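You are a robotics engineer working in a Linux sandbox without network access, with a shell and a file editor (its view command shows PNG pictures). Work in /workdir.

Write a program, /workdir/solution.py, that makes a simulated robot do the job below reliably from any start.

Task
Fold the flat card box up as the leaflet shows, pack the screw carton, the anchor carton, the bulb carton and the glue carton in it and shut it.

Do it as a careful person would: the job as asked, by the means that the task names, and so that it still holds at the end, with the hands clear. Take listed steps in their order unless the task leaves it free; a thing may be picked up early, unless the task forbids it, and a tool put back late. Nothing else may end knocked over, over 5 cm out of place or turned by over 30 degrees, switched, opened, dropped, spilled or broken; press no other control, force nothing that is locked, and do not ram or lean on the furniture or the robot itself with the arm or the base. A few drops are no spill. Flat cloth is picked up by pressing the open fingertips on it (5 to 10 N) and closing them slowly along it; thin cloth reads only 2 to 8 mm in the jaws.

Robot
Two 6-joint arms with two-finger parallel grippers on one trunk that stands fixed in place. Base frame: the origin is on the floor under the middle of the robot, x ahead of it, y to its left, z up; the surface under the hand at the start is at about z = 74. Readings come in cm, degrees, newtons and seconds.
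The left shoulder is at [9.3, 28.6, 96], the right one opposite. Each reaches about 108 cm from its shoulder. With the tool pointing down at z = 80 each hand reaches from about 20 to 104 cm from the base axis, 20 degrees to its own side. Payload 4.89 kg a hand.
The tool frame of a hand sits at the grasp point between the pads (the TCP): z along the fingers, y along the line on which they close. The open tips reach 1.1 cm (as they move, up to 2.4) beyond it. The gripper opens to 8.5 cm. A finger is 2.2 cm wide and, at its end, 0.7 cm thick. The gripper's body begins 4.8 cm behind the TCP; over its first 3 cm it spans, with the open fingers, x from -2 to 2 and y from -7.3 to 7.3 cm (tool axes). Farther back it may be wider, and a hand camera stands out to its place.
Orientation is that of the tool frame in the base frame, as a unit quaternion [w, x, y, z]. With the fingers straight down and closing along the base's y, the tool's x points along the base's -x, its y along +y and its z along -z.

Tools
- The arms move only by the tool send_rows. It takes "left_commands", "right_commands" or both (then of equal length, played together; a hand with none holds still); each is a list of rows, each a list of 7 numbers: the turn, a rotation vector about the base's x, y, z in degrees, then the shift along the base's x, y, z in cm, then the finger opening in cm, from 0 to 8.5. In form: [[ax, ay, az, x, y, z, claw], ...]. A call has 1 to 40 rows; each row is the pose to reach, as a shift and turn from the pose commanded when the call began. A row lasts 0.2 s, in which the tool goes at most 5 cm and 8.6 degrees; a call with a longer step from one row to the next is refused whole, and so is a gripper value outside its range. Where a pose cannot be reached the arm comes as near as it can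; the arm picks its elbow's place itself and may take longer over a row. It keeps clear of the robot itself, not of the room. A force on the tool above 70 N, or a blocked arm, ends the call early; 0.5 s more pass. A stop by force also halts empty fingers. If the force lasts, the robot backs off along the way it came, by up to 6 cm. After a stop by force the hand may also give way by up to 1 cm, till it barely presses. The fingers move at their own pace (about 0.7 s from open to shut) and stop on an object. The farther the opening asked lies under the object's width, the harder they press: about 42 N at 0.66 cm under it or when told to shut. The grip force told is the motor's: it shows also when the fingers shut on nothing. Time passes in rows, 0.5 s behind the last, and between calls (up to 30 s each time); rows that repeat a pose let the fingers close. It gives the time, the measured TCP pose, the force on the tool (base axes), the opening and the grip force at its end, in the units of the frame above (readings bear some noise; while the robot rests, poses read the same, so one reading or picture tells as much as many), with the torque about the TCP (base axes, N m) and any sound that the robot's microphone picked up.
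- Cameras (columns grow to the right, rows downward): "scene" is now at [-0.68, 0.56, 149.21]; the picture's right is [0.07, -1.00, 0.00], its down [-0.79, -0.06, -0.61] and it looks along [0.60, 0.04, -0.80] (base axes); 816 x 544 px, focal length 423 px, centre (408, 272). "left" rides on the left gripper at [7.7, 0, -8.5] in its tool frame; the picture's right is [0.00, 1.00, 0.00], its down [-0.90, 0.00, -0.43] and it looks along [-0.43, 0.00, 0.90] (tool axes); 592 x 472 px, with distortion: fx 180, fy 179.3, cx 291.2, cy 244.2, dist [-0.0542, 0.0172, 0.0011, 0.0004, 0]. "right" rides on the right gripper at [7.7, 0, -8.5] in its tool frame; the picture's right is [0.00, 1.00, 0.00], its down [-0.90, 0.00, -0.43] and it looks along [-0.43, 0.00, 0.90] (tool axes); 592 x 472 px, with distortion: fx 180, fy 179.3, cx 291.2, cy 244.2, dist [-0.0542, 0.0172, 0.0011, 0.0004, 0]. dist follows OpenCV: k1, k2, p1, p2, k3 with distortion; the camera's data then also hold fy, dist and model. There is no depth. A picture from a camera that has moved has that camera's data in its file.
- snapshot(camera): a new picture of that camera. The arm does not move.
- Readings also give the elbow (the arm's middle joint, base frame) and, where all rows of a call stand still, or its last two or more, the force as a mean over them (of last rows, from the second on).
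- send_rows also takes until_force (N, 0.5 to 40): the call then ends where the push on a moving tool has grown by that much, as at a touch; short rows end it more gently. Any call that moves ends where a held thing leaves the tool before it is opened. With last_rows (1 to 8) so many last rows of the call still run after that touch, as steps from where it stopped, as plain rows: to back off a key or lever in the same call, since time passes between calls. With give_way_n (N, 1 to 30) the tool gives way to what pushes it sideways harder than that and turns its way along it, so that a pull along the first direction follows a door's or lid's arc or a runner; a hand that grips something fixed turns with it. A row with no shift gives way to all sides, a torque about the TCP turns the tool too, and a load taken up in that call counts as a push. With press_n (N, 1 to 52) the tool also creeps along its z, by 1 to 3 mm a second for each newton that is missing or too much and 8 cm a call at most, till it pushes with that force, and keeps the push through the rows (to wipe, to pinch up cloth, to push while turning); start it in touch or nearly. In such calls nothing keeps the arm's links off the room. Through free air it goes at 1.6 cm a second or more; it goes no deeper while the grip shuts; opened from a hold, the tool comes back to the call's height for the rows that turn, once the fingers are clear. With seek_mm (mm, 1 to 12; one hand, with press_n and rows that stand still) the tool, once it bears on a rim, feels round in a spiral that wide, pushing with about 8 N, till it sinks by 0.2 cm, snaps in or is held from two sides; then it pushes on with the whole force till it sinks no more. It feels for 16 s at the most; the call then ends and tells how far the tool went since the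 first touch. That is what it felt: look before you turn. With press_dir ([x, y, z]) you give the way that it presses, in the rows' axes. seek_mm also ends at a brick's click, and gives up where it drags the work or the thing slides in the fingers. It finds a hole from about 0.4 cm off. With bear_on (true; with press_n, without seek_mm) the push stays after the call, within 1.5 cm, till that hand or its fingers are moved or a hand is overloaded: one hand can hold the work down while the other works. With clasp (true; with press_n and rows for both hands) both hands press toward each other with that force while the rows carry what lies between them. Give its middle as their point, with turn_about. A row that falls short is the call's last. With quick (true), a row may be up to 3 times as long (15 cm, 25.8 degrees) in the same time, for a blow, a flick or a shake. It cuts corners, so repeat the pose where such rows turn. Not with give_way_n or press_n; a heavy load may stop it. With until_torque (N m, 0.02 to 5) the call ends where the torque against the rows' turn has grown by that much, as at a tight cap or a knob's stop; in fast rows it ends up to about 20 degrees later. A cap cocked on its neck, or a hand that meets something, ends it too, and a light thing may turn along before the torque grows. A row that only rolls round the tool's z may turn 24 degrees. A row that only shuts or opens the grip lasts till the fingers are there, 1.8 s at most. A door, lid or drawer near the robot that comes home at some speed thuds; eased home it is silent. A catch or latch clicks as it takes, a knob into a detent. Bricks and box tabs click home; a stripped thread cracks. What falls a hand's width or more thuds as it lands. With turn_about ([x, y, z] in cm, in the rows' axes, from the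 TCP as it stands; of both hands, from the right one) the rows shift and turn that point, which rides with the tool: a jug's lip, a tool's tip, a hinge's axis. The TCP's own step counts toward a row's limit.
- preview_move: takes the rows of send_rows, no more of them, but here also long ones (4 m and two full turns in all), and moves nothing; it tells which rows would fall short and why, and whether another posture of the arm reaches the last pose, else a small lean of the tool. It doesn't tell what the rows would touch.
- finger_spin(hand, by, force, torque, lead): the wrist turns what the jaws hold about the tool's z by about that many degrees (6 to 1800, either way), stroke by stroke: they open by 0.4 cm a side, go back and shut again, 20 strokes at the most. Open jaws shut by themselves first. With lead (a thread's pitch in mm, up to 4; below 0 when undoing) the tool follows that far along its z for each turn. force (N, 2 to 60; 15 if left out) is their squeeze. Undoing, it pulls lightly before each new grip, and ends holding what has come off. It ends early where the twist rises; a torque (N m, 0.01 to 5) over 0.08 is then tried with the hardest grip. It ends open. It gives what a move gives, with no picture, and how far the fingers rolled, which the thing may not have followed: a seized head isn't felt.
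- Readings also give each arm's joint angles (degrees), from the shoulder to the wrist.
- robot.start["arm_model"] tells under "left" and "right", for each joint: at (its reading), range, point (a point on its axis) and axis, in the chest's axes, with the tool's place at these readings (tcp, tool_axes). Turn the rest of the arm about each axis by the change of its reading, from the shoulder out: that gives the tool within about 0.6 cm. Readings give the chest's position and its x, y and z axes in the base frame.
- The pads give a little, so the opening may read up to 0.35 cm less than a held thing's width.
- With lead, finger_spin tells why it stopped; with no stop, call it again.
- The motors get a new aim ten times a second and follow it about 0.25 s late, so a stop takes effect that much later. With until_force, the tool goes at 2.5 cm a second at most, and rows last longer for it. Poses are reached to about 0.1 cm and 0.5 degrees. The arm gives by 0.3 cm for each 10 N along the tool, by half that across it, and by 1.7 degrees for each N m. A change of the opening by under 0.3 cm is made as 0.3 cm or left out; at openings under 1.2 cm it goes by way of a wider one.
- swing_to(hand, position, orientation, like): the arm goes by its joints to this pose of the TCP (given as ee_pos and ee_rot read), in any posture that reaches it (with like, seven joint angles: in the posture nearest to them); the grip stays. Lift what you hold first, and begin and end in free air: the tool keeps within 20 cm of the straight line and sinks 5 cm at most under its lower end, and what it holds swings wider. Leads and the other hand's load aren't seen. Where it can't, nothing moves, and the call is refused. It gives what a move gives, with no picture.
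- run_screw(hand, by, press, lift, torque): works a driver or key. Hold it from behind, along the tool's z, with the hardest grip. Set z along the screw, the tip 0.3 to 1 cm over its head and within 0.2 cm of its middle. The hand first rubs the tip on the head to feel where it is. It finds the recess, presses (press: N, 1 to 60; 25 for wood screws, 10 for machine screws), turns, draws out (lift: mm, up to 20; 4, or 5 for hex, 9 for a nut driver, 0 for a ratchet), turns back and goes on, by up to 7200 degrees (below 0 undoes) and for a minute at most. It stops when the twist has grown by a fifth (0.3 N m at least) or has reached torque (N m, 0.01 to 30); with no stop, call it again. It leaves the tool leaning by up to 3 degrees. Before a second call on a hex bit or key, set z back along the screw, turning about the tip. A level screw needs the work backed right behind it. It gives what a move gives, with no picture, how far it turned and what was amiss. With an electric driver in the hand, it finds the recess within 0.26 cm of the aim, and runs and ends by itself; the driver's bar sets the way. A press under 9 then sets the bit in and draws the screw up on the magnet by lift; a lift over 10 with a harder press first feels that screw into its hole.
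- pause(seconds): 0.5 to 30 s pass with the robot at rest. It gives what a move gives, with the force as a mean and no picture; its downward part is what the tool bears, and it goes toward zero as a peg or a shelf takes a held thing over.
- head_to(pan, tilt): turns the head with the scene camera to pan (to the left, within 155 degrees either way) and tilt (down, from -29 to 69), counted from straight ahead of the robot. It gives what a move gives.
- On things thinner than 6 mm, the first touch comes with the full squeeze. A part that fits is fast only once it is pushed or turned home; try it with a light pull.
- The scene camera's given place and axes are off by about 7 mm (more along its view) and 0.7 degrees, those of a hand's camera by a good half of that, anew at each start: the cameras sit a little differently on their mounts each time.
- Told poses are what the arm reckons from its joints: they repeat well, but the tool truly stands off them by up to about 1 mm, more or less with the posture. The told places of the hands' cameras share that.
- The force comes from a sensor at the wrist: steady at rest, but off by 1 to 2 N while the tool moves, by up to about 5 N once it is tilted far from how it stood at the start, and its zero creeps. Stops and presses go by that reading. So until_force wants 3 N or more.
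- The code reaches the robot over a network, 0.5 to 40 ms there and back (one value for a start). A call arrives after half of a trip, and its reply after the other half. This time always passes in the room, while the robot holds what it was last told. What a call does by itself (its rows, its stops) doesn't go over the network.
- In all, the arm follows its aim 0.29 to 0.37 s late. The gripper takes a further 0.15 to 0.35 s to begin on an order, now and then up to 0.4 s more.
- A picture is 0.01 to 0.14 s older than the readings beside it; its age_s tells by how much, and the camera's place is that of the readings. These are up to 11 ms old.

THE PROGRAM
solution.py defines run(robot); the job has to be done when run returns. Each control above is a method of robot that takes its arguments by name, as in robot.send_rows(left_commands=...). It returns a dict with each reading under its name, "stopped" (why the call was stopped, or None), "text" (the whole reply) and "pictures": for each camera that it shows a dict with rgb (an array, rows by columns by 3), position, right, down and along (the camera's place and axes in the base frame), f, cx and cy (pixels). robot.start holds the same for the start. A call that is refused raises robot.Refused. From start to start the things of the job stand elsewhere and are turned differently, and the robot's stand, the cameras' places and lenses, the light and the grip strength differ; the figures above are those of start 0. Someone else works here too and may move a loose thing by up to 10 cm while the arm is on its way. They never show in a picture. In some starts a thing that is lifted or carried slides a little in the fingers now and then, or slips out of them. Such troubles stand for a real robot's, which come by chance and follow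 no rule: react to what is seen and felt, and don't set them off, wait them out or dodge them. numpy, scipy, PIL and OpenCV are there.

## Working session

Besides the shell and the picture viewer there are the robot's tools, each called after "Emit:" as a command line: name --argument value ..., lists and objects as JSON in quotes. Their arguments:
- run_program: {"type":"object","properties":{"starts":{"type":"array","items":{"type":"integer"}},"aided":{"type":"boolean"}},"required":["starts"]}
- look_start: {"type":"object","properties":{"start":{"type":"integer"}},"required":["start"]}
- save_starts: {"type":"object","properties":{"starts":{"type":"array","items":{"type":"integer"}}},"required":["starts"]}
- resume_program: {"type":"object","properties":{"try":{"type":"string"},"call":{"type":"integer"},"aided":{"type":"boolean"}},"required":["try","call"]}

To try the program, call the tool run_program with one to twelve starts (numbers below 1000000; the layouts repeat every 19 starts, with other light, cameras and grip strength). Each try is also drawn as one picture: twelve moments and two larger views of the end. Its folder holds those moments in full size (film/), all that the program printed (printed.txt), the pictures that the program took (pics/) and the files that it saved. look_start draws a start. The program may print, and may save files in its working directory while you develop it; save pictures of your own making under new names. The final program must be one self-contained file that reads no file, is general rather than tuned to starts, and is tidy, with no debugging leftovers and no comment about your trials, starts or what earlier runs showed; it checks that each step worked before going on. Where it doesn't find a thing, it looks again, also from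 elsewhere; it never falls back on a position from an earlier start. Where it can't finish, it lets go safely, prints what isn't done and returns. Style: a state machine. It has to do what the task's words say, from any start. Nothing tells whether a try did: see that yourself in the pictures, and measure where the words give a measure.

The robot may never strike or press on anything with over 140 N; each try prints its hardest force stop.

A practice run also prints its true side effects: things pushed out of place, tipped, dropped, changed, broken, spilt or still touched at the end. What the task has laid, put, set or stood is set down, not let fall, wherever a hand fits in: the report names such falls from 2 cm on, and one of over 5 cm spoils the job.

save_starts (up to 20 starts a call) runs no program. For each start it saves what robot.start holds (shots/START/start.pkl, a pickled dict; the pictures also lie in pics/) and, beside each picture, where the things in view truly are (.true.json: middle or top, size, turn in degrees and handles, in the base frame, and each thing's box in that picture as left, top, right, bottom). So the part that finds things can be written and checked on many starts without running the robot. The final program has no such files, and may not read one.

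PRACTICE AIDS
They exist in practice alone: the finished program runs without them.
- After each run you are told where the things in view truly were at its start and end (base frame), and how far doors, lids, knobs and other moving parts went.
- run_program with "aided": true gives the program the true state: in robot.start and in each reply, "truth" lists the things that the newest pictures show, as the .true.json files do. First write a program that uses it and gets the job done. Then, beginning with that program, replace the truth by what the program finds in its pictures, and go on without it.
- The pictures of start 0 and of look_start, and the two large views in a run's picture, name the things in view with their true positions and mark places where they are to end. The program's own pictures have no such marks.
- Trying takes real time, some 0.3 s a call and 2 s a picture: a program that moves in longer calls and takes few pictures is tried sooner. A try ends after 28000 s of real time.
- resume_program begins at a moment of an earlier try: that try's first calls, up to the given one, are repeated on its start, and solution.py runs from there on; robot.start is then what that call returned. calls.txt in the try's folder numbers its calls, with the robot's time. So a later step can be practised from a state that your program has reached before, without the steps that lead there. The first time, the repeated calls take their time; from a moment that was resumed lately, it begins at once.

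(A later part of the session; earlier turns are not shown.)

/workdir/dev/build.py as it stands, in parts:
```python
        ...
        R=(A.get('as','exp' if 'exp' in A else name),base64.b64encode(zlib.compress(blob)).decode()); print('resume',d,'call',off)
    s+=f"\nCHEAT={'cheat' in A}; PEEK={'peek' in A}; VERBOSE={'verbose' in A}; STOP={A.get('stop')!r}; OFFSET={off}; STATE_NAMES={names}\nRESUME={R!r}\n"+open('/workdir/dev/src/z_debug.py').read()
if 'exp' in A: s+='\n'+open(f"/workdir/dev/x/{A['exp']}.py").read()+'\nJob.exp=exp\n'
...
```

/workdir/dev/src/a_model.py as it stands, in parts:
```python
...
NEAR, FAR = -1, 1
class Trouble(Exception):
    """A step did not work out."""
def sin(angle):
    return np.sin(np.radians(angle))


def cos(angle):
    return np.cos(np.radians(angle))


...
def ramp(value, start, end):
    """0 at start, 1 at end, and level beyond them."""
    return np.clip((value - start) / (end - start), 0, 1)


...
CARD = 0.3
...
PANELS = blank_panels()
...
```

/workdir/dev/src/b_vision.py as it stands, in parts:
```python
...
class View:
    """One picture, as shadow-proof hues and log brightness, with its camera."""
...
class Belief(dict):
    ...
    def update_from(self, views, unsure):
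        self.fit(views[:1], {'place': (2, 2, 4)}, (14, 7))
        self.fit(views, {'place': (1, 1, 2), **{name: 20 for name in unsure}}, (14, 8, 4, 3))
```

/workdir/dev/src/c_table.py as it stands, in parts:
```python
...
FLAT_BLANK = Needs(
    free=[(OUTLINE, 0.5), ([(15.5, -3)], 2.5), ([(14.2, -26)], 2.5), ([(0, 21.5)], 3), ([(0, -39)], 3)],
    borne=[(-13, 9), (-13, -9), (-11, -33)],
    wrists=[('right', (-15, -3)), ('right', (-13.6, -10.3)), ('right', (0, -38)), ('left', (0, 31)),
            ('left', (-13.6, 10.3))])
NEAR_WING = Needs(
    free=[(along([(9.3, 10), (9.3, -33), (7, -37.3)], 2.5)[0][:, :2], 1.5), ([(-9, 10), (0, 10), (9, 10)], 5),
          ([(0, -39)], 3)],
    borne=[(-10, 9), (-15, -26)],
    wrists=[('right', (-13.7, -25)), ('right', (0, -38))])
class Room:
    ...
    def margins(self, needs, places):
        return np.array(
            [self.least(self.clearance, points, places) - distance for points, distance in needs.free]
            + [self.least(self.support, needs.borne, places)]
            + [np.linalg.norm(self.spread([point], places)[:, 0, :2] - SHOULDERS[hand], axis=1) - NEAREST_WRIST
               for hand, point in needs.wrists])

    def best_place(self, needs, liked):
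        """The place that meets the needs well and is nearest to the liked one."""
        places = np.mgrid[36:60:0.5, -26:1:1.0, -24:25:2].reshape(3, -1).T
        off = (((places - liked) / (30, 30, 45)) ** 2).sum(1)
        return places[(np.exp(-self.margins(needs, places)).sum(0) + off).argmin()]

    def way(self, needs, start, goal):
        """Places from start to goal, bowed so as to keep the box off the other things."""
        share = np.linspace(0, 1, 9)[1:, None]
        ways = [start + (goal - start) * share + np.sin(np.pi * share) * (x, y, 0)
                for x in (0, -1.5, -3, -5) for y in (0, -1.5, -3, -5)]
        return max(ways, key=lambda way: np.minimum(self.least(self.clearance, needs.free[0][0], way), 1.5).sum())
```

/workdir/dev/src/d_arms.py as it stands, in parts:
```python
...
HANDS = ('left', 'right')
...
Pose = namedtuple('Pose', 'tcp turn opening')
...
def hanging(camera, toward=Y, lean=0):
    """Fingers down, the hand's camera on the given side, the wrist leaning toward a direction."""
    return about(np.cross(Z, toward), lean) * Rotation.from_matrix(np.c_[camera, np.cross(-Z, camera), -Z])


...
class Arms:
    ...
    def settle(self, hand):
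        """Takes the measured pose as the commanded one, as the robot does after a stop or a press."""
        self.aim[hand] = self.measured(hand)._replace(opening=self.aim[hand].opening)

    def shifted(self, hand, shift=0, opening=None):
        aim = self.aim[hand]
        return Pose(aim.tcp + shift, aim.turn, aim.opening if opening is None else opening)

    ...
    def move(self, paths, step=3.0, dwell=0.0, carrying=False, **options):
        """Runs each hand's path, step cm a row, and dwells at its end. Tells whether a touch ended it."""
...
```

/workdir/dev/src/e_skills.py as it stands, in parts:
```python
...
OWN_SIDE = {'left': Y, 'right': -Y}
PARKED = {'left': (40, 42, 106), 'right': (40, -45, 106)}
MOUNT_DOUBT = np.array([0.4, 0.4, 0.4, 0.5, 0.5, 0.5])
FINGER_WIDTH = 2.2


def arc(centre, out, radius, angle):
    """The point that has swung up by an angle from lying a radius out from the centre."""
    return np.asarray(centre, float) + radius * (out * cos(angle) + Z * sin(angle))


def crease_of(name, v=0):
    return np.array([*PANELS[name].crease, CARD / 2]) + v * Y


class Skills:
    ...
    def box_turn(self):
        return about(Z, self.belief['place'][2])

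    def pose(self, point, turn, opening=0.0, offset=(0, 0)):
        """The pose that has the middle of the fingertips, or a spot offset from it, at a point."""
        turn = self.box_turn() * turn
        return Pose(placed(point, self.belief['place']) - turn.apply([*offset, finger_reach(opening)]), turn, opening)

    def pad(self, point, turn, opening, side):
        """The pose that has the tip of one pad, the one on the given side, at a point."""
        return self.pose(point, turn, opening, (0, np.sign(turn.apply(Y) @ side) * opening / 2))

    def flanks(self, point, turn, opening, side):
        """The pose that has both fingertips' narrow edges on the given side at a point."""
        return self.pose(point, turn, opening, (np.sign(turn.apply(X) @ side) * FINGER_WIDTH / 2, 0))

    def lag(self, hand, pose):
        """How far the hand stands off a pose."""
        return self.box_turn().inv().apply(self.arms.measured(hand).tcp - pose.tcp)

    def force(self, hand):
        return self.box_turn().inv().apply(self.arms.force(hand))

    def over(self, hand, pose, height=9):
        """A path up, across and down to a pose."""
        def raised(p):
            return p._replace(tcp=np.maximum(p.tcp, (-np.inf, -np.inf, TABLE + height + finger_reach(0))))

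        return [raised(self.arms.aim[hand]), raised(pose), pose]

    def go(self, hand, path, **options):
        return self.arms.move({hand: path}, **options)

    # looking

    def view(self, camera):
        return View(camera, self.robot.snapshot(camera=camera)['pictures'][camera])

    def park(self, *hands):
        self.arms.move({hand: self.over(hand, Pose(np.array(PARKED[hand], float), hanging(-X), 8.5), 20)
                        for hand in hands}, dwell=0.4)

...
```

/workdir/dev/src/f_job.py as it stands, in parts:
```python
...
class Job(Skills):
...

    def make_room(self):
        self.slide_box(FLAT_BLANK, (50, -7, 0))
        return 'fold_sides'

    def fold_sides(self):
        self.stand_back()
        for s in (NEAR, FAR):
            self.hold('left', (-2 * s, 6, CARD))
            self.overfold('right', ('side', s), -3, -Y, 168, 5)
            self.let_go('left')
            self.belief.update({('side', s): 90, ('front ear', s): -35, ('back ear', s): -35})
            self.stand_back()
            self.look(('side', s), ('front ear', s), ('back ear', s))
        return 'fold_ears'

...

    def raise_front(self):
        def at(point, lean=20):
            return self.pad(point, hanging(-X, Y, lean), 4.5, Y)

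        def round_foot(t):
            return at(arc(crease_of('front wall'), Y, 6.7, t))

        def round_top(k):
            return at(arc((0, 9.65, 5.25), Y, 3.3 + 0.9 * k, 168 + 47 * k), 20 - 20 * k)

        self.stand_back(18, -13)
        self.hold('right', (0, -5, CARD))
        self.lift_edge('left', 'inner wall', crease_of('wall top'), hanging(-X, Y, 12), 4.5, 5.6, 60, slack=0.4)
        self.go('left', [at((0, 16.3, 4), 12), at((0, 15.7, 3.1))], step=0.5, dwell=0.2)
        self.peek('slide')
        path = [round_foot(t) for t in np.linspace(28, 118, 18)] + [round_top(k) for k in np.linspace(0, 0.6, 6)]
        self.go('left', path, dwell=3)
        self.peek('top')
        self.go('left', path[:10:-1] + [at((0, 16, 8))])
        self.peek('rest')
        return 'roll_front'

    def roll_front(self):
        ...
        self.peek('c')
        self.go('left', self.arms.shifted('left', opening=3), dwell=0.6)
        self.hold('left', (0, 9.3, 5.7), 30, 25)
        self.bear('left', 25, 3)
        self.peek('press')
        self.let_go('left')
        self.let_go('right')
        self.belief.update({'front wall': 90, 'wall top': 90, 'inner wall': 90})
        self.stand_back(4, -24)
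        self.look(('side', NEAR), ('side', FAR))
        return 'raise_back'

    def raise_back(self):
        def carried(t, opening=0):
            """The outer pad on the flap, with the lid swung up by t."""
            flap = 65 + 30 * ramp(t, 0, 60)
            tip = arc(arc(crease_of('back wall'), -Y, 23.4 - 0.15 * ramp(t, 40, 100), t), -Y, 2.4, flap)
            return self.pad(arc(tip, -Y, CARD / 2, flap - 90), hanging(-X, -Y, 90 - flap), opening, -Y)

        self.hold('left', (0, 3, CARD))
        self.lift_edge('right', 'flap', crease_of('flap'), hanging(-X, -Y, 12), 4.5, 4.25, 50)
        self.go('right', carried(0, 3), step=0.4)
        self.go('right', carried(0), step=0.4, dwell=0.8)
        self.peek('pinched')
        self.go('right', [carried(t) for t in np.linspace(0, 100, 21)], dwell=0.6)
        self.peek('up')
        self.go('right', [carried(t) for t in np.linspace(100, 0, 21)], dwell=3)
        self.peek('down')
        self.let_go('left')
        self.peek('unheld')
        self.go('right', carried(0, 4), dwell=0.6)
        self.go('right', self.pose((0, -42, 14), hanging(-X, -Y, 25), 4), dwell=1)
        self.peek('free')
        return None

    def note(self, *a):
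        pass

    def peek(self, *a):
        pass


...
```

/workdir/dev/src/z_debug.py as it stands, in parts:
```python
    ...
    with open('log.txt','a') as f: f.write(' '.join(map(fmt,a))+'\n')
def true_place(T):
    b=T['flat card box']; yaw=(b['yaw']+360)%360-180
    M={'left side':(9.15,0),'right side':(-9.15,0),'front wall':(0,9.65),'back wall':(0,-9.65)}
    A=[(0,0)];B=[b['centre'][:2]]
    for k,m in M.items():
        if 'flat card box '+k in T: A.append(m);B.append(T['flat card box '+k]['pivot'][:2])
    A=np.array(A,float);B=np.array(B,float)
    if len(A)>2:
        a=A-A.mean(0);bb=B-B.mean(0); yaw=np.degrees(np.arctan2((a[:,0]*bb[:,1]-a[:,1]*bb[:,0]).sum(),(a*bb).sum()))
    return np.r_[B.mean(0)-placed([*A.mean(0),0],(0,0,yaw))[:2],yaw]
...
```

```bash
cd /workdir/dev; python - <<'E'
s=open('src/e_skills.py').read()
a=s.index("    # looking")
s=s[:a]+'''    def come_down(self, hand, pose, height=9, **options):
        """Goes to a pose from above, and feels whether anything is in the way."""
        self.go(hand, self.over(hand, pose, height)[:2], dwell=0.2, **options)
        if self.go(hand, pose, step=0.5, until_force=8, **options) and self.lag(hand, pose)[2] > 0.3:
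            raise Trouble(f'the {hand} hand met something on its way down')

    # looking

    def view(self, camera):
        return View(camera, self.robot.snapshot(camera=camera)['pictures'][camera])

    def park(self, *hands):
        self.arms.move({hand: self.over(hand, Pose(np.array(PARKED[hand], float), hanging(-X), 8.5), 26)
                        for hand in hands}, dwell=0.4)

    def stand_back(self, height=12, **where):
        """The hands go up over the box's middle line, to the v given, and look at it from their own ends."""
        self.arms.move({hand: self.over(hand, self.pose((0, v, height), hanging(*[OWN_SIDE[hand]] * 2, 12), 8), height)
                        for hand, v in where.items()}, dwell=0.4)

    def look(self, *unsure):
        """Finds the box's place anew, and the folds of the panels named."""
        views = [self.view(camera) for camera in ('scene', *HANDS)]
        self.belief.update_from(views, unsure)

    # holding

    def holding(self, hand, point, lean=20):
        side = OWN_SIDE[hand]
        return self.flanks(np.add(point, 0.15 * Z), hanging(side, side, lean), 6, side)

    def hold(self, hand, point, lean=20, force=40):
        """Presses the box down at a point, and goes on pressing."""
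        self.come_down(hand, self.holding(hand, point, lean), point[2] + 6)
        self.bear(hand, force)

    def bear(self, hand, force, dwell=1, shift=0):
        self.go(hand, self.arms.shifted(hand, shift), step=0.2, dwell=dwell, press_n=force, press_dir=[0, 0, -1],
                bear_on=True)

    def brace(self, hand, way):
        """Has the holding hand lean against a push that is to come from that way."""
        excess = self.force(hand) * (1, 1, 0) + 7 * way
        self.bear(hand, 40, 0.2, self.box_turn().apply(excess / ARM_STIFFNESS))

    def let_go(self, *hands):
        self.arms.move({hand: self.arms.shifted(hand, 3 * Z) for hand in hands}, step=1, dwell=0.2)
        for hand in hands:
            self.arms.settle(hand)

    def slide_box(self, needs, goal, **where):
        """Slides the box part or all of the way to a goal, under both hands' fingertips at the v given."""
        def grips(height):
            return {hand: self.flanks((0, v, height), hanging(*[OWN_SIDE[hand]] * 2, 8), 0, OWN_SIDE[hand])
                    for hand, v in where.items()}

        start = self.belief['place']
        share = 1 / max(1, abs(goal[2] - start[2]) / 25, np.linalg.norm((goal - start)[:2]) / 12)
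        self.arms.move({hand: self.over(hand, pose) for hand, pose in grips(CARD + 0.15).items()}, dwell=0.2)
        press = {'press_n': 7, 'press_dir': [0, 0, -1]}
        self.arms.move({hand: self.arms.shifted(hand) for hand in HANDS}, dwell=1, **press)
        path = []
        for self.belief['place'] in self.room.way(needs, start, start + (goal - start) * share):
            path.append(grips(CARD))
        self.arms.move({hand: [poses[hand] for poses in path] for hand in HANDS}, dwell=0.4, **press)
        self.let_go(*HANDS)

    # folding

    def lift_edge(self, hand, name, crease, turn, opening, length, angle=52):
        """Raises a flat panel: a pad pushes on its edge toward the crease and swings up about that."""
        out = PANELS[name].out

        def at(depth, height, swing=0):
            return self.pad(arc((*crease[:2], height), out, length, swing) - depth * out, turn, opening, out)

        self.go(hand, self.over(hand, at(-0.8, 6.5))[:2], dwell=0.4)
        idle = self.force(hand)
        self.come_down(hand, at(-0.8, 0.6), 6.5)
        height = 0.0
        if self.go(hand, at(-0.8, -0.6), step=0.12, until_force=4):
            height = self.lag(hand, at(-0.8, 0))[2] - 0.06
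        if height > 0.22:
            raise Trouble(f'something lies beside the {name}')
        depth, push = 0.2, 4
        while push < 12 and depth < 1.3:
            depth += min(0.5, (15 - push) / ARM_STIFFNESS)
            self.go(hand, at(depth, height), step=0.2, dwell=0.4)
            push = (self.force(hand) - idle) @ out
        if push < 7:
            raise Trouble(f'the edge of the {name} is not where it was seen')
        slid = max(0, -self.lag(hand, at(0, height)) @ out - FINGER_GIVE)
        self.belief['place'] = self.belief['place'] - self.box_turn().apply(slid * out)
        self.go(hand, [at((depth - slid) * (1 - 0.45 * ramp(t, 15, 50)), height, t)
                       for t in np.linspace(0, angle, 21)[1:]], dwell=0.4)
        self.note('lift', height, depth, push, slid, self.force(hand) - idle)

    def pushing(self, name, v, camera, angle):
        """The pose that has a pad on a panel's outer face when the panel is folded by this angle."""
        panel = PANELS[name]
        spot = arc(crease_of(name, v), panel.out, panel.length - 0.85 - 0.35 * ramp(angle, 50, 90), angle)
        return self.pad(arc(spot, panel.out, CARD / 2, angle - 90), hanging(camera, panel.out, 9), 7.5, panel.out)

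    def overfold(self, name, v, camera, angle, dwell):
        """The right hand folds a panel far enough past its place for it to stand there when it has sprung back."""
        panel, crease, start = PANELS[name], crease_of(name, v), self.belief[name]
        if start < 10:
            self.brace('left', panel.out)
            self.lift_edge('right', name, crease, hanging(camera, panel.out, 9), 7.5, panel.length)
        else:
            edge = arc(crease, panel.out, panel.length, min(start, 90))
            self.come_down('right', self.pad(edge * (1, 1, 0.3) + panel.out, hanging(camera, panel.out, 9), 7.5, panel.out))
        angles = np.linspace(60 if start < 10 else min(start, 80), angle, 16)
        self.go('right', [self.pushing(name, v, camera, t) for t in angles], dwell=dwell)
        self.note('over', self.force('right'))
        self.go('right', [self.pushing(name, v, camera, t) for t in np.linspace(angle, 0.38 * angle, 8)])
        self.go('right', self.arms.shifted('right', 4 * Z))
        self.belief[name] = SPRUNG_BACK * angle

    def sweep_ear(self, hand, s, end, angle, dwell):
        """One finger sweeps the ear round from outside while the other backs the side wall."""
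        turn = hanging(OWN_SIDE[hand])
        path = [self.pose((s * u, end * v, 2.6), turn) for u, v in ((13.6, 10.3), (12.6, 12), (11, 13.4))]
        for t in np.linspace(0, angle, 12):
            inner = 9.15 - 3.6 * sin(t) + CARD / 2 * cos(t)
            outer = np.interp(t, (0, 20, 100, 125), (9.3, 10.3, 10.3, 9.3))
            v = 9.3 + 3.6 * cos(t) + CARD / 2 * sin(t) + FINGER_WIDTH / 2
            path.append(self.pose((s * (inner + outer) / 2, end * v, 2.6), turn, outer - inner))
        self.come_down(hand, path[0], 7)
        self.go(hand, path[1:], dwell=dwell)
        self.go(hand, path[:-9:-1])
        self.go(hand, self.arms.shifted(hand, 5 * Z))


'''
s=s.replace("FINGER_WIDTH = 2.2\n","FINGER_WIDTH = 2.2\nFINGER_GIVE = 0.35      # cm that a finger yields when it pushes on an edge\nARM_STIFFNESS = 19      # N a cm, sideways\nSPRUNG_BACK = 0.55      # the share of a fold that stays\n")
open('src/e_skills.py','w').write(s)
s=open('src/c_table.py').read()
s=s.replace("share = np.linspace(0, 1, 9)[1:, None]","share = np.linspace(0, 1, 25)[1:, None]")
open('src/c_table.py','w').write(s)

s=open('src/f_job.py').read()
a=s.index("    def make_room"); b=s.index("    def raise_front"); c=s.index("    def raise_back"); d=s.index("    def note")
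s=s[:a]+'''    def has_room(self, needs, liked, **where):
        """Tells whether the box has the room that a stage needs; if not, slides it toward a place that has."""
        place, goal = self.belief['place'], self.room.best_place(needs, liked)
        enough = min(self.room.margins(needs, goal).min() - 0.5, 1.5)
        self.note('room', goal, enough, self.room.margins(needs, place).min())
        if self.room.margins(needs, place).min() > enough and abs(place[2] - goal[2]) < 8:
            return True
        self.slide_box(needs, goal, **where)
        return False

    def make_room(self):
        self.stand_back(left=6, right=-16)
        self.look()
        return 'fold_sides' if self.has_room(FLAT_BLANK, (50, -7, 0), left=12.5, right=-12.5) else 'make_room'

    def fold_sides(self):
        for s in (NEAR, FAR):
            self.hold('left', (-2 * s, 6, CARD))
            self.overfold(('side', s), -3, -Y, 168, 5)
            self.let_go('left')
            self.belief.update({('front ear', s): -35, ('back ear', s): -35})
            self.stand_back(left=4, right=-14)
            self.look(('side', s), ('front ear', s), ('back ear', s))
        return 'fold_ears'

    def fold_ears(self):
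        for name, hand, holder, end in (('front ear', 'left', 'right', 1), ('back ear', 'right', 'left', -1)):
            self.stand_back(left=13, right=-13)
            self.hold(holder, (0, -4 * end, CARD))
            for s in (NEAR, FAR):
                self.sweep_ear(hand, s, end, 154, 4)
                self.belief[name, s] = 88
            self.let_go(holder)
        self.stand_back(left=13, right=-13)
        self.look(*[(name, s) for name in ('side', 'front ear', 'back ear') for s in (NEAR, FAR)])
        return 'raise_front'

'''+s[b:c].replace("self.stand_back(18, -13)","self.stand_back(left=18)").replace("        self.lift_edge('left', 'inner wall', crease_of('wall top'), hanging(-X, Y, 12), 4.5, 5.6, 60, slack=0.4)","        self.brace('right', Y)\n        self.lift_edge('left', 'inner wall', crease_of('wall top'), hanging(-X, Y, 12), 4.5, 5.6, 55)").replace("""        self.stand_back(4, -24)
        self.look(('side', NEAR), ('side', FAR))
        return 'raise_back'""","        return 'make_lid_room'").replace("""        self.let_go('left')
        self.let_go('right')""","        self.let_go(*HANDS)")+'''    def make_lid_room(self):
        self.stand_back(left=6, right=-22)
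        self.look(('side', NEAR), ('side', FAR))
        return 'raise_back' if self.has_room(NEAR_WING, self.belief['place'], left=6, right=-13.5) else 'make_lid_room'

    def raise_back(self):
        def carried(t, opening=0):
            """The outer pad on the flap, with the lid swung up by t."""
            flap = 75 + t / 4
            tip = arc(arc(crease_of('back wall'), -Y, 23.4 - 0.15 * ramp(t, 20, 100), t), -Y, 2.4, flap)
            return self.pad(arc(tip, -Y, CARD / 2, flap - 90), hanging(-X, -Y, 90 - flap), opening, -Y)

        self.hold('left', (0, 5, CARD))
        self.brace('left', -Y)
        self.lift_edge('right', 'flap', crease_of('flap'), hanging(-X, -Y, 9), 7.5, 4.25)
        self.go('right', [self.pushing('flap', 0, -X, t) for t in (60, 65, 70, 75, 80)] + [carried(0, 7)], step=0.4)
        self.go('right', carried(0), step=0.4, dwell=0.8)
        self.peek('pinched')
        self.go('right', [carried(t) for t in np.linspace(0, 100, 21)], dwell=1)
        self.peek('up')
        self.go('right', [carried(t) for t in np.linspace(100, 35, 12)] + [carried(35, 4)], dwell=0.6)
        self.go('right', self.arms.shifted('right', 5 * Z))
        self.let_go('left')
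        self.belief.update({'back wall': 33, 'flap': 30})
        self.go('right', self.pose((0, -36, 24), hanging(-Y, -Y, 12), 8))
        self.stand_back(left=6)
        self.look('back wall', 'flap')
        return 'press_lid'

    def on_lid(self, angle):
        return self.holding('left', arc((0, -9.65, CARD), -Y, 7.85, angle))

    def press_lid(self):
        rest = self.belief['back wall']
        self.go('right', self.pose((0, -42, 24), hanging(-Y, -Y, 12), 8))
        self.go('left', self.over('left', self.on_lid(rest + 12)))
        self.go('left', [self.on_lid(t) for t in np.linspace(rest + 12, 0, 15)])
        self.bear('left', 40)
        self.belief['lying on'] = 'lid'
        self.stand_back(right=-36)
        self.look('back wall', 'flap')
        return 'fold_wings'

    def fold_wings(self):
        for s in (NEAR, FAR):
            self.overfold(('wing', s), -26, -Y, 166, 5)
            self.stand_back(right=-36)
            self.look(('wing', s), 'back wall')
        return 'fold_flap'

    def fold_flap(self):
        self.overfold('flap', 0, -X, 120, 4)
        self.stand_back(right=-40)
        self.look('flap', 'back wall')
        self.go('right', self.pose((0, -42, 26), hanging(-Y, -Y, 12), 8))
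        self.go('left', [self.on_lid(t) for t in np.linspace(0, 55, 20)])
        self.arms.settle('left')
        self.belief['lying on'] = 'floor'
        self.stand_back(left=8)
        self.look('back wall', 'flap')
        return None

'''+s[d:]
open('src/f_job.py','w').write(s)
s=open('src/z_debug.py').read()
s=s.replace("""def true_place(T):
    b=T['flat card box']; yaw=(b['yaw']+360)%360-180
    M={'left side':(9.15,0),'right side':(-9.15,0),'front wall':(0,9.65),'back wall':(0,-9.65)}
    A=[(0,0)];B=[b['centre'][:2]]
""","""def true_place(T):
    b=T['flat card box']; yaw=(b['yaw']+360)%360-180
    M={'left side':(9.15,0),'right side':(-9.15,0),'front wall':(0,9.65),'back wall':(0,-9.65)}
    A=[(0,0)];B=[b['centre'][:2]]
    if b['tilt']>4:
        M={'back wall':(0,-9.65),'lid':(0,-14.77),'lid flap':(0,-33.06)}; A=[(0,-9.65+9.65*cos(b['tilt']))]
""")
open('src/z_debug.py','w').write(s)
E
python build.py cheat peek; cat lay.py | head -20; cat t1.py
```

```text
import json,glob,numpy as np,cv2
def load(s):
    T={}
    for f in glob.glob(f'/workdir/shots/{s}/**/*.true.json',recursive=True):
        d=json.load(open(f))
        for t in (d if isinstance(d,list) else d.get('things',d.get('truth'))): T[t['name']]=t
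    return T
if __name__=='__main__':
    ims=[]
    for s in range(19):
        T=load(s); im=np.full((300,330,3),255,np.uint8)
        px=lambda p:np.c_[(55-p[:,1])*3,(100-p[:,0])*3].astype(np.int32)
        def poly(c,yaw,pts,col):
            a=np.radians(yaw);Rm=np.array([[np.cos(a),-np.sin(a)],[np.sin(a),np.cos(a)]]);cv2.polylines(im,[px(np.array(pts)@Rm.T+c[:2])],True,col,1)
        b=T['flat card box'];yaw=(b['yaw']+360)%360-180
        h=[(8.6,20.3),(8.6,15),(14.3,15),(14.3,-15),(8.7,-15),(12.9,-20),(12.9,-31),(8.2,-33),(7,-37.3)]
        poly(b['centre'],yaw,h+[(-x,y) for x,y in h[::-1]],(0,120,220))
        for k,t in T.items():
            if 'size' in t and 'flat' not in k:
                w,d=t['size'][0]/2,t['size'][1]/2; poly(t['centre'],t['yaw'],[(w,d),(w,-d),(-w,-d),(-w,d)],(0,0,0))
from vt import *
from lay import load
ims=[]
for s in range(19):
    try: D=pickle.load(open(f'../runs/035_start{s}/views.pkl','rb')); p=D[0][2]
    except: p=pickle.load(open(f'../shots/{s}/start.pkl','rb'))['pictures']['scene']
    T=load(s); tp=true_place(T.values()); v=View('scene',p); B=Belief(); B['place']=tp; B.fit([v],{'scene':(.8,.8,.8,1,1,1)},(16,12,6,3))
    R=Room(TopView(v,B)); g=R.best_place(FLAT_BLANK); g2=R.best_place(NEAR_WING); w=R.way(FLAT_BLANK,tp,g)
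    print(s,tp.round(),g,R.margins(FLAT_BLANK,g).ravel().clip(-9,9).round(1),'way',R.least(R.clearance,OUTLINE,np.r_[[tp],w])[:4].round(1),'| wing',R.margins(NEAR_WING,g).min().round(1),g2,R.margins(NEAR_WING,g2).min().round(1))
```

Emit:
run_program --starts '[3,6]' --aided true

```text
start 3: the program ran to its end; ended at 547 s after 259 calls; force stops 0; side effects: none; picture: runs/040_start3/film.png
truly, at the start (base frame, cm): flat card box middle [54.8, -14.4, 74.1], turned 141.0 degrees; screw carton middle [48.7, 28.8, 75.9], turned 47.0 degrees; flat card box inside top [54.7, -14.6, 74.3], turned 141.0 degrees; anchor carton middle [54.2, 24.2, 75.9], turned 50.0 degrees; bulb carton middle [59.7, 19.6, 76.2], turned 53.0 degrees; glue carton middle [65.3, 15.0, 75.8], turned 47.0 degrees; goods board middle [57.0, 21.9, 74.4], turned 50.0 degrees; flat card box left side middle [63.9, -21.9, 74.1], turned to 0.0 degrees (shut 90.0, open 0.0); flat card box front wall middle [62.5, -5.0, 74.1], turned to -0.0 degrees (shut 90.0, open 0.0); flat card box wall top middle [64.4, -2.7, 74.1], turned to -0.0 degrees (shut 90.0, open 0.0); flat card box left front ear middle [71.6, -12.4, 74.1], turned to -0.0 degrees (shut 90.0, open 0.0); flat card box inner wall middle [66.2, -0.5, 74.1], turned to 0.0 degrees (shut 90.0, open 0.0); flat card box right side middle [45.7, -7.0, 74.1], turned to 0.0 degrees (shut 90.0, open 0.0); flat card box back wall middle [47.1, -23.9, 74.1], turned to -0.0 degrees (shut 90.0, open 0.0); box leaflet middle [85.3, -3.9, 87.3], turned -93.0 degrees; flat card box right front ear middle [53.5, 2.4, 74.1], turned to -0.0 degrees (shut 90.0, open 0.0)
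truly, at the end (base frame, cm): flat card box middle [53.6, -11.7, 74.2], turned 177.0 degrees; screw carton middle [48.7, 28.8, 75.9], turned 47.0 degrees; flat card box inside top [53.6, -11.8, 74.3], turned 177.0 degrees; anchor carton middle [54.2, 24.2, 75.9], turned 50.0 degrees; bulb carton middle [59.7, 19.6, 76.2], turned 53.0 degrees; glue carton middle [65.3, 15.0, 75.8], turned 47.0 degrees; flat card box inner wall middle [54.1, -1.5, 79.8], turned to 28.6 degrees (shut 90.0, open 0.0); flat card box wall top middle [54.2, 0.9, 78.4], turned to 73.5 degrees (shut 90.0, open 0.0); flat card box front wall middle [54.2, -0.4, 76.2], turned to 51.5 degrees (shut 90.0, open 0.0); flat card box left front ear middle [65.9, -0.1, 74.5], turned to -0.0 degrees (shut 90.0, open 0.0); flat card box right front ear middle [42.6, 1.2, 74.6], turned to -0.0 degrees (shut 90.0, open 0.0); flat card box left side middle [65.2, -12.3, 74.5], turned to 8.0 degrees (shut 90.0, open 0.0); flat card box right side middle [41.9, -11.0, 74.6], turned to 10.4 degrees (shut 90.0, open 0.0); flat card box back wall middle [52.9, -23.9, 74.2], turned to -0.0 degrees (shut 90.0, open 0.0); flat card box left back ear middle [64.6, -24.5, 74.5], turned to 0.0 degrees (shut 90.0, open 0.0); flat card box lid flap middle [51.7, -45.6, 76.0], turned to 63.9 degrees (shut 90.0, open 0.0)
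truly, parts that move: flat card box left side turns from 90 (shut) to 0 (open) degrees: 0 at the start, 0 to 8 on the way, 8 at the end; flat card box front wall turns from 90 (shut) to 0 (open) degrees: -0 at the start, -0 to 112.6 on the way, 51.5 at the end; flat card box wall top turns from 90 (shut) to 0 (open) degrees: -0 at the start, -0 to 129 on the way, 73.5 at the end; flat card box left front ear turns from 90 (shut) to 0 (open) degrees: -0 at the start, -0 to -0 on the way, -0 at the end; flat card box inner wall turns from 90 (shut) to 0 (open) degrees: 0 at the start, 0 to 52 on the way, 28.6 at the end; flat card box right side turns from 90 (shut) to 0 (open) degrees: 0 at the start, 0 to 10.4 on the way, 10.4 at the end; flat card box back wall turns from 90 (shut) to 0 (open) degrees: -0 at the start, -0.1 to -0 on the way, -0 at the end; flat card box right front ear turns from 90 (shut) to 0 (open) degrees: -0 at the start, -0 to -0 on the way, -0 at the end

start 6: the program ran to its end; ended at 510 s after 249 calls; force stops 0; side effects: kit box lid is still touched; picture: runs/040_start6/film.png
truly, at the start (base frame, cm): flat card box middle [42.0, -18.3, 74.1], turned 167.0 degrees; screw carton middle [51.3, 18.3, 75.9], turned -111.0 degrees; flat card box inside top [42.0, -18.4, 74.3], turned 167.0 degrees; anchor carton middle [44.4, 20.6, 75.9], turned -108.0 degrees; bulb carton middle [37.6, 22.8, 76.2], turned -105.0 degrees; glue carton middle [30.8, 25.1, 75.8], turned -111.0 degrees; box leaflet middle [68.5, -22.6, 87.3], turned -94.0 degrees; flat card box left front ear middle [56.3, -9.0, 74.1], turned to -0.0 degrees (shut 90.0, open 0.0); flat card box left side middle [53.5, -21.0, 74.1], turned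 to 0.0 degrees (shut 90.0, open 0.0); flat card box front wall middle [44.9, -6.4, 74.1], turned to -0.0 degrees (shut 90.0, open 0.0); flat card box wall top middle [45.5, -3.6, 74.1], turned to -0.0 degrees (shut 90.0, open 0.0); flat card box inner wall middle [46.2, -0.8, 74.1], turned to 0.0 degrees (shut 90.0, open 0.0); flat card box left back ear middle [50.6, -32.8, 74.1], turned to 0.0 degrees (shut 90.0, open 0.0); goods board middle [41.0, 21.7, 74.4], turned -108.0 degrees; flat card box back wall middle [39.2, -30.2, 74.1], turned to -0.0 degrees (shut 90.0, open 0.0); flat card box right front ear middle [33.5, -3.7, 74.1], turned to -0.0 degrees (shut 90.0, open 0.0)
truly, at the end (base frame, cm): flat card box middle [47.2, -3.3, 74.2], turned 175.0 degrees; flat card box inside top [47.2, -3.5, 74.3], turned 175.0 degrees; bulb carton middle [37.6, 22.8, 76.2], turned -105.0 degrees; glue carton middle [30.8, 25.1, 75.8], turned -111.0 degrees; flat card box left lid wing middle [55.9, -28.4, 74.2], turned to 0.1 degrees (shut 90.0, open 0.0); flat card box back wall middle [46.2, -15.5, 74.1], turned to -0.1 degrees (shut 90.0, open 0.0); flat card box lid middle [45.2, -27.2, 74.1], turned to 0.1 degrees (shut 90.0, open 0.0); flat card box right lid wing middle [34.5, -26.6, 74.3], turned to 3.0 degrees (shut 90.0, open 0.0); flat card box right back ear middle [34.5, -14.5, 74.4], turned to 0.0 degrees (shut 90.0, open 0.0); flat card box left back ear middle [57.8, -16.4, 74.6], turned to 0.0 degrees (shut 90.0, open 0.0); flat card box lid flap middle [44.3, -38.0, 75.4], turned to 35.5 degrees (shut 90.0, open 0.0); box leaflet middle [69.4, -22.6, 87.3], turned -95.0 degrees; flat card box right side middle [35.5, -2.3, 74.4], turned to 4.9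 degrees (shut 90.0, open 0.0); flat card box left side middle [58.8, -4.3, 74.6], turned to 10.4 degrees (shut 90.0, open 0.0); flat card box inner wall middle [48.1, 7.3, 79.9], turned to 36.9 degrees (shut 90.0, open 0.0); flat card box front wall middle [48.1, 8.0, 76.1], turned to 48.4 degrees (shut 90.0, open 0.0)
truly, parts that move: flat card box left front ear turns from 90 (shut) to 0 (open) degrees: -0 at the start, -0 to -0 on the way, -0 at the end; flat card box left side turns from 90 (shut) to 0 (open) degrees: 0 at the start, 0 to 12.1 on the way, 10.4 at the end; flat card box front wall turns from 90 (shut) to 0 (open) degrees: -0 at the start, -0 to 110.5 on the way, 48.4 at the end; flat card box wall top turns from 90 (shut) to 0 (open) degrees: -0 at the start, -0 to 116.5 on the way, 64.2 at the end; flat card box inner wall turns from 90 (shut) to 0 (open) degrees: 0 at the start, 0 to 65.4 on the way, 36.9 at the end; flat card box left back ear turns from 90 (shut) to 0 (open) degrees: 0 at the start, 0 to 0 on the way, 0 at the end; flat card box back wall turns from 90 (shut) to 0 (open) degrees: -0 at the start, -0.1 to -0 on the way, -0.1 at the end; flat card box right front ear turns from 90 (shut) to 0 (open) degrees: -0 at the start, -0 to -0 on the way, -0 at the end
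```

```bash
/workdir/dev/L
```

```text
08:34:57
##### 040_start3
== find_blank #0 t=0
   agree 1701
== make_room #20 t=40
  look #24 (54.9,-14.5,-39.3) off(-0.12,-0,0.07) saw | true  
   room (50.0,-13.0,0) 1.50 -6.52
== make_room #28 t=59
  look #32 (51.5,-13.5,-26.2) off(-0.09,-0.01,-0.13) saw | true  
   room (50.0,-13.0,0) 1.50 -4.98
== make_room #36 t=74
  look #40 (50.5,-13.1,-11.7) off(-0.04,0.07,-0.05) saw | true  
   room (50.0,-13.0,0) 1.50 1.04
== make_room #44 t=89
  look #48 (50.3,-13.0,-5.5) off(-0.03,0.01,-0.11) saw | true  
   room (50.0,-13.0,0) 1.50 3.35
== fold_sides #48 t=92
   lift 0.05 0.70 13.32 0 (-0.45,-0.55,-0.5)
   over (-1.3,-0.13,0)
  look #68 (50.1,-12.9,-5.3) off(-0.09,0.02,0.06) saw S-=73 FE-=-12 BE-=-19 | true S-=10 
   lift 0.03 0.70 12.61 0 (0.58,0.25,-0.7)
   over (-0.44,0.46,1)
  look #88 (50.1,-12.9,-5.3) off(0.01,0.06,-0.04) saw S+=67 FE+=-4 BE+=-16 | true S+=8 
== fold_ears #88 t=180
  look #124 (50.2,-12.9,-5.1) off(-0.06,0.04,0.02) saw S-=8 S+=8 FE-=157 FE+=1 BE-=97 BE+=100 | true  
== raise_front #124 t=276
   lift 0.09 0.70 16.28 0 (-2.2,5.7,2.4)
  . slide #138 L (0,3.0,2.0) 4.60 R (-4.0,-9.0,39.0) 6.72 WT=36 IW=47 off(0.02,0.15,0.03)
  . top #141 L (1.0,-0,3.0) 4.77 R (-4.0,-7.0,39.0) 6.72 FW=113 IW=42 off(0.04,0.17,0.06)
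  . rest #144 L (-0,1.0,1.0) 4.51 R (-3.0,-5.0,39.0) 6.72 FW=56 WT=18 IW=24 off(0.04,0.19,0.21)
== roll_front #144 t=322
  . up #147 L (0,2.0,0) 4.83 R (-3.0,-5.0,39.0) 6.72 FW=106 WT=22 IW=26 off(0.06,0.21,0.21)
  . a15 #150 L (-4.0,0,14.0) 2.35 R (-3.0,-5.0,38.0) 6.68 FW=92 WT=104 IW=48 off(0.06,0.21,0.21)
  . b #154 L (-3.0,-3.0,6.0) 2.12 R (-3.0,-4.0,39.0) 6.68 FW=88 WT=106 IW=52 off(0.06,0.21,0.21)
  . c #157 L (-5.0,-2.0,18.0) 2.12 R (-3.0,-4.0,38.0) 6.68  off(0.1,0.22,0.35)
  . press #164 L (-2.0,-5.0,24.0) 6.24 R (-3.0,-3.0,38.0) 6.68 FW=52 WT=129 IW=45 off(0.09,0.26,0.19)
== make_lid_room #166 t=358
  look #170 (50.3,-11.6,-4.8) off(-0,0.08,-0.04) saw S-=9 S+=10 | true WT=74 IW=29 
   room (54.0,-12.0,-2.0) 1.50 0.30
== make_lid_room #174 t=373
  look #178 (53.7,-12.0,-3.3) off(-0.02,0.06,0.09) saw S-=10 S+=9 | true  
   room (55.0,-12.0,-2.0) 1.50 4.05
== raise_back #178 t=376
   lift 0.03 0.70 14.16 0 (0.12,-0.39,-0.7)
  . pinched #192 L (-3.0,5.0,39.0) 6.64 R (-0,1.0,0) 0.00 LF=18 off(-0,0.12,-0.03)
  . up #195 L (-2.0,5.0,39.0) 6.64 R (-1.0,-0,0) 0.00  off(-0,0.12,-0.02)
  look #204 (53.6,-11.8,-3.4) off(-0,-0.11,0.22) saw BW=37 LF=55 | true  
== press_lid #204 t=429
  look #212 (53.6,-12.0,-3.3) off(-0.09,0.07,0.05) saw BW=-0 LF=20 | true  
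== fold_wings #212 t=442
   lift -0.01 0.70 14.53 0 (-8.7,-0.59,2.8)
   over (-0.89,-0.15,3.4)
  look #227 (53.6,-12.0,-3.1) off(-0.08,0.1,-0.08) saw W-=94 BW=-0 | true W-=93 
   lift -0.01 0.94 14.52 0.04 (0.59,0.13,-0.1)
   over (-0.3,-0.02,0.7)
  look #243 (53.7,-12.0,-3.3) off(-0.08,0.1,0.1) saw W+=95 BW=-0 | true W+=11 
== fold_flap #243 t=512
   over (-0.37,-2.3,2.4)
  look #252 (53.7,-12.0,-3.4) off(-0.1,0.09,0.3) saw LF=66 BW=-0 | true LF=64 
  look #259 (53.6,-11.7,-3.0) off(-0.02,0.03,-0.16) saw BW=0 LF=62 | true  
END #259 t=547
##### 040_start6
== find_blank #0 t=0
   agree 1734
== make_room #20 t=40
  look #24 (42.0,-18.3,-13.3) off(0.01,0.04,-0.1) saw | true  
   room (40.0,-10.0,-4.0) 0.55 -2.59
== make_room #28 t=58
  look #32 (40.3,-11.5,-6.5) off(0.09,0.06,0.03) saw | true  
   room (40.0,-10.0,-4.0) 0.55 0.37
== make_room #36 t=73
  look #40 (40.1,-10.3,-4.6) off(0.09,0.06,-0.17) saw | true  
   room (40.0,-10.0,-4.0) 0.55 0.93
== fold_sides #40 t=76
   lift 0.02 0.93 13.20 0.15 (-0.54,0.46,0.1)
   over (-0.33,0.37,-0.2)
  look #61 (39.9,-10.2,-3.9) off(0.08,0.03,0.12) saw S-=70 FE-=-14 BE-=-13 | true S-=5 
   lift 0.02 0.70 14.62 0 (0.66,0.55,0)
   over (-0.18,-0.31,0.6)
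  look #81 (39.9,-10.3,-4.0) off(0.07,0.07,0.2) saw S+=67 FE+=-3 BE+=-17 | true S+=8 
== fold_ears #81 t=164
  look #117 (40.0,-10.3,-3.8) off(0.05,0.05,-0.09) saw S-=3 S+=7 FE-=83 FE+=0 BE-=74 BE+=40 | true  
== raise_front #117 t=257
   lift 0.06 0.70 17.02 0 (-1.7,6.3,3.9)
  . slide #131 L (-2.0,4.0,3.0) 4.61 R (-3.0,-9.0,40.0) 6.70 WT=32 IW=53 off(0.11,0.15,0.25)
  . top #134 L (0,-0,4.0) 4.68 R (-3.0,-8.0,40.0) 6.70 FW=110 WT=35 IW=50 off(0.11,0.19,0.09)
  . rest #137 L (-1.0,0,1.0) 4.46 R (-3.0,-8.0,40.0) 6.70 FW=55 WT=18 IW=28 off(0.13,0.19,0.1)
== roll_front #137 t=300
  . up #140 L (-2.0,2.0,1.0) 4.75 R (-3.0,-7.0,40.0) 6.70 FW=104 WT=21 IW=31 off(0.13,0.23,0.26)
  . a15 #143 L (-1.0,-0,13.0) 2.30 R (-3.0,-6.0,40.0) 6.62 FW=94 WT=90 IW=64 off(0.15,0.23,0.42)
  . b #147 L (1.0,-1.0,8.0) 2.02 R (-3.0,-6.0,40.0) 6.62 FW=89 WT=95 off(0.15,0.23,0.42)
  . c #150 L (-2.0,0,21.0) 1.94 R (-3.0,-6.0,39.0) 6.62 IW=65 off(0.15,0.23,0.42)
   ! #155 ['heard: click, click']
  . press #157 L (-4.0,-5.0,24.0) 6.34 R (-2.0,-5.0,39.0) 6.62 FW=56 WT=116 off(0.16,0.25,0.42)
== make_lid_room #159 t=336
  look #163 (40.1,-8.3,-3.4) off(0.08,0.06,-0.08) saw S-=4 S+=9 | true WT=66 IW=38 
   room (47.5,-3.0,-4.0) 0.60 -7.78
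== make_lid_room #167 t=352
  look #171 (46.2,-4.2,-5.0) off(0.03,0.02,-0.01) saw S-=4 S+=9 | true FW=48 WT=64 
   room (47.5,-3.0,-4.0) 0.60 -0.85
== make_lid_room #175 t=366
  look #179 (47.0,-3.7,-4.8) off(0.01,0.1,0.07) saw S-=4 S+=11 | true S+=12 
   room (47.5,-3.0,-4.0) 0.60 0.14
== make_lid_room #183 t=381
  look #187 (47.1,-3.4,-4.9) off(0.05,0.07,0.03) saw S-=4 S+=11 | true  
   room (47.5,-3.0,-4.0) 0.60 0.42
== make_lid_room #191 t=395
  look #195 (47.3,-3.2,-4.8) off(0.08,0.1,-0.24) saw S-=4 S+=11 | true  
   room (47.5,-3.0,-4.0) 0.60 0.64
== raise_back #195 t=398
   lift 0.01 0.70 16.31 0 (-1,-7.2,3.5)
  . pinched #209 L (-2.0,8.0,39.0) 6.70 R (-13.0,-21.0,49.0) 0.00 LF=68 off(0.11,0.07,0.08)
  . up #213 L (-3.0,7.0,40.0) 6.73 R (-1.0,0,-0) 0.00  off(0.11,0.06,0.08)
  look #222 (47.1,-3.4,-5.0) off(0.14,0.06,0.25) saw BW=37 LF=72 | true LF=36 
== press_lid #222 t=451
  look #230 (47.2,-3.4,-4.8) off(0.04,0.09,0.01) saw BW=-0 LF=37 | true  
== fold_wings #230 t=465
   lift 0.06 0.70 12.46 0 (-0.43,0.37,-0.2)
   over (-0.54,0.46,-0.3)
  look #245 (47.2,-3.4,-4.7) off(0.02,0.1,-0.21) saw W-=96 BW=-1 | true W-=3 
plain_run(spy)
         ~~~~~~~~~^^^^^
  File "solution.py", line 907, in run
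    state = getattr(job, state)()
  File "solution.py", line 979, in f
    return getattr(Plain,name)(s)
           ~~~~~~~~~~~~~~~~~~~^^^
  File "solution.py", line 880, in fold_wings
    self.overfold(('wing', s), -26, -Y, 166, 5)
    ~~~~~~~~~~~~~^^^^^^^^^^^^^^^^^^^^^^^^^^^^^^
  File "solution.py", line 692, in overfold
    self.lift_edge('right', name, crease, hanging(camera, panel.out, 9), 7.5, panel.length)
    ~~~~~~~~~~~~~~^^^^^^^^^^^^^^^^^^^^^^^^^^^^^^^^^^^^^^^^^^^^^^^^^^^^^^^^^^^^^^^^^^^^^^^^^
  File "solution.py", line 662, in lift_edge
    self.come_down(hand, at(-0.8, 0.6), 6.5)
    ~~~~~~~~~~~~~~^^^^^^^^^^^^^^^^^^^^^^^^^^
  File "solution.py", line 588, in come_down
    raise Trouble(f'the {hand} hand met something on its way down')
<run_path>.Trouble: the right hand met something on its way down

END #249 t=510
```

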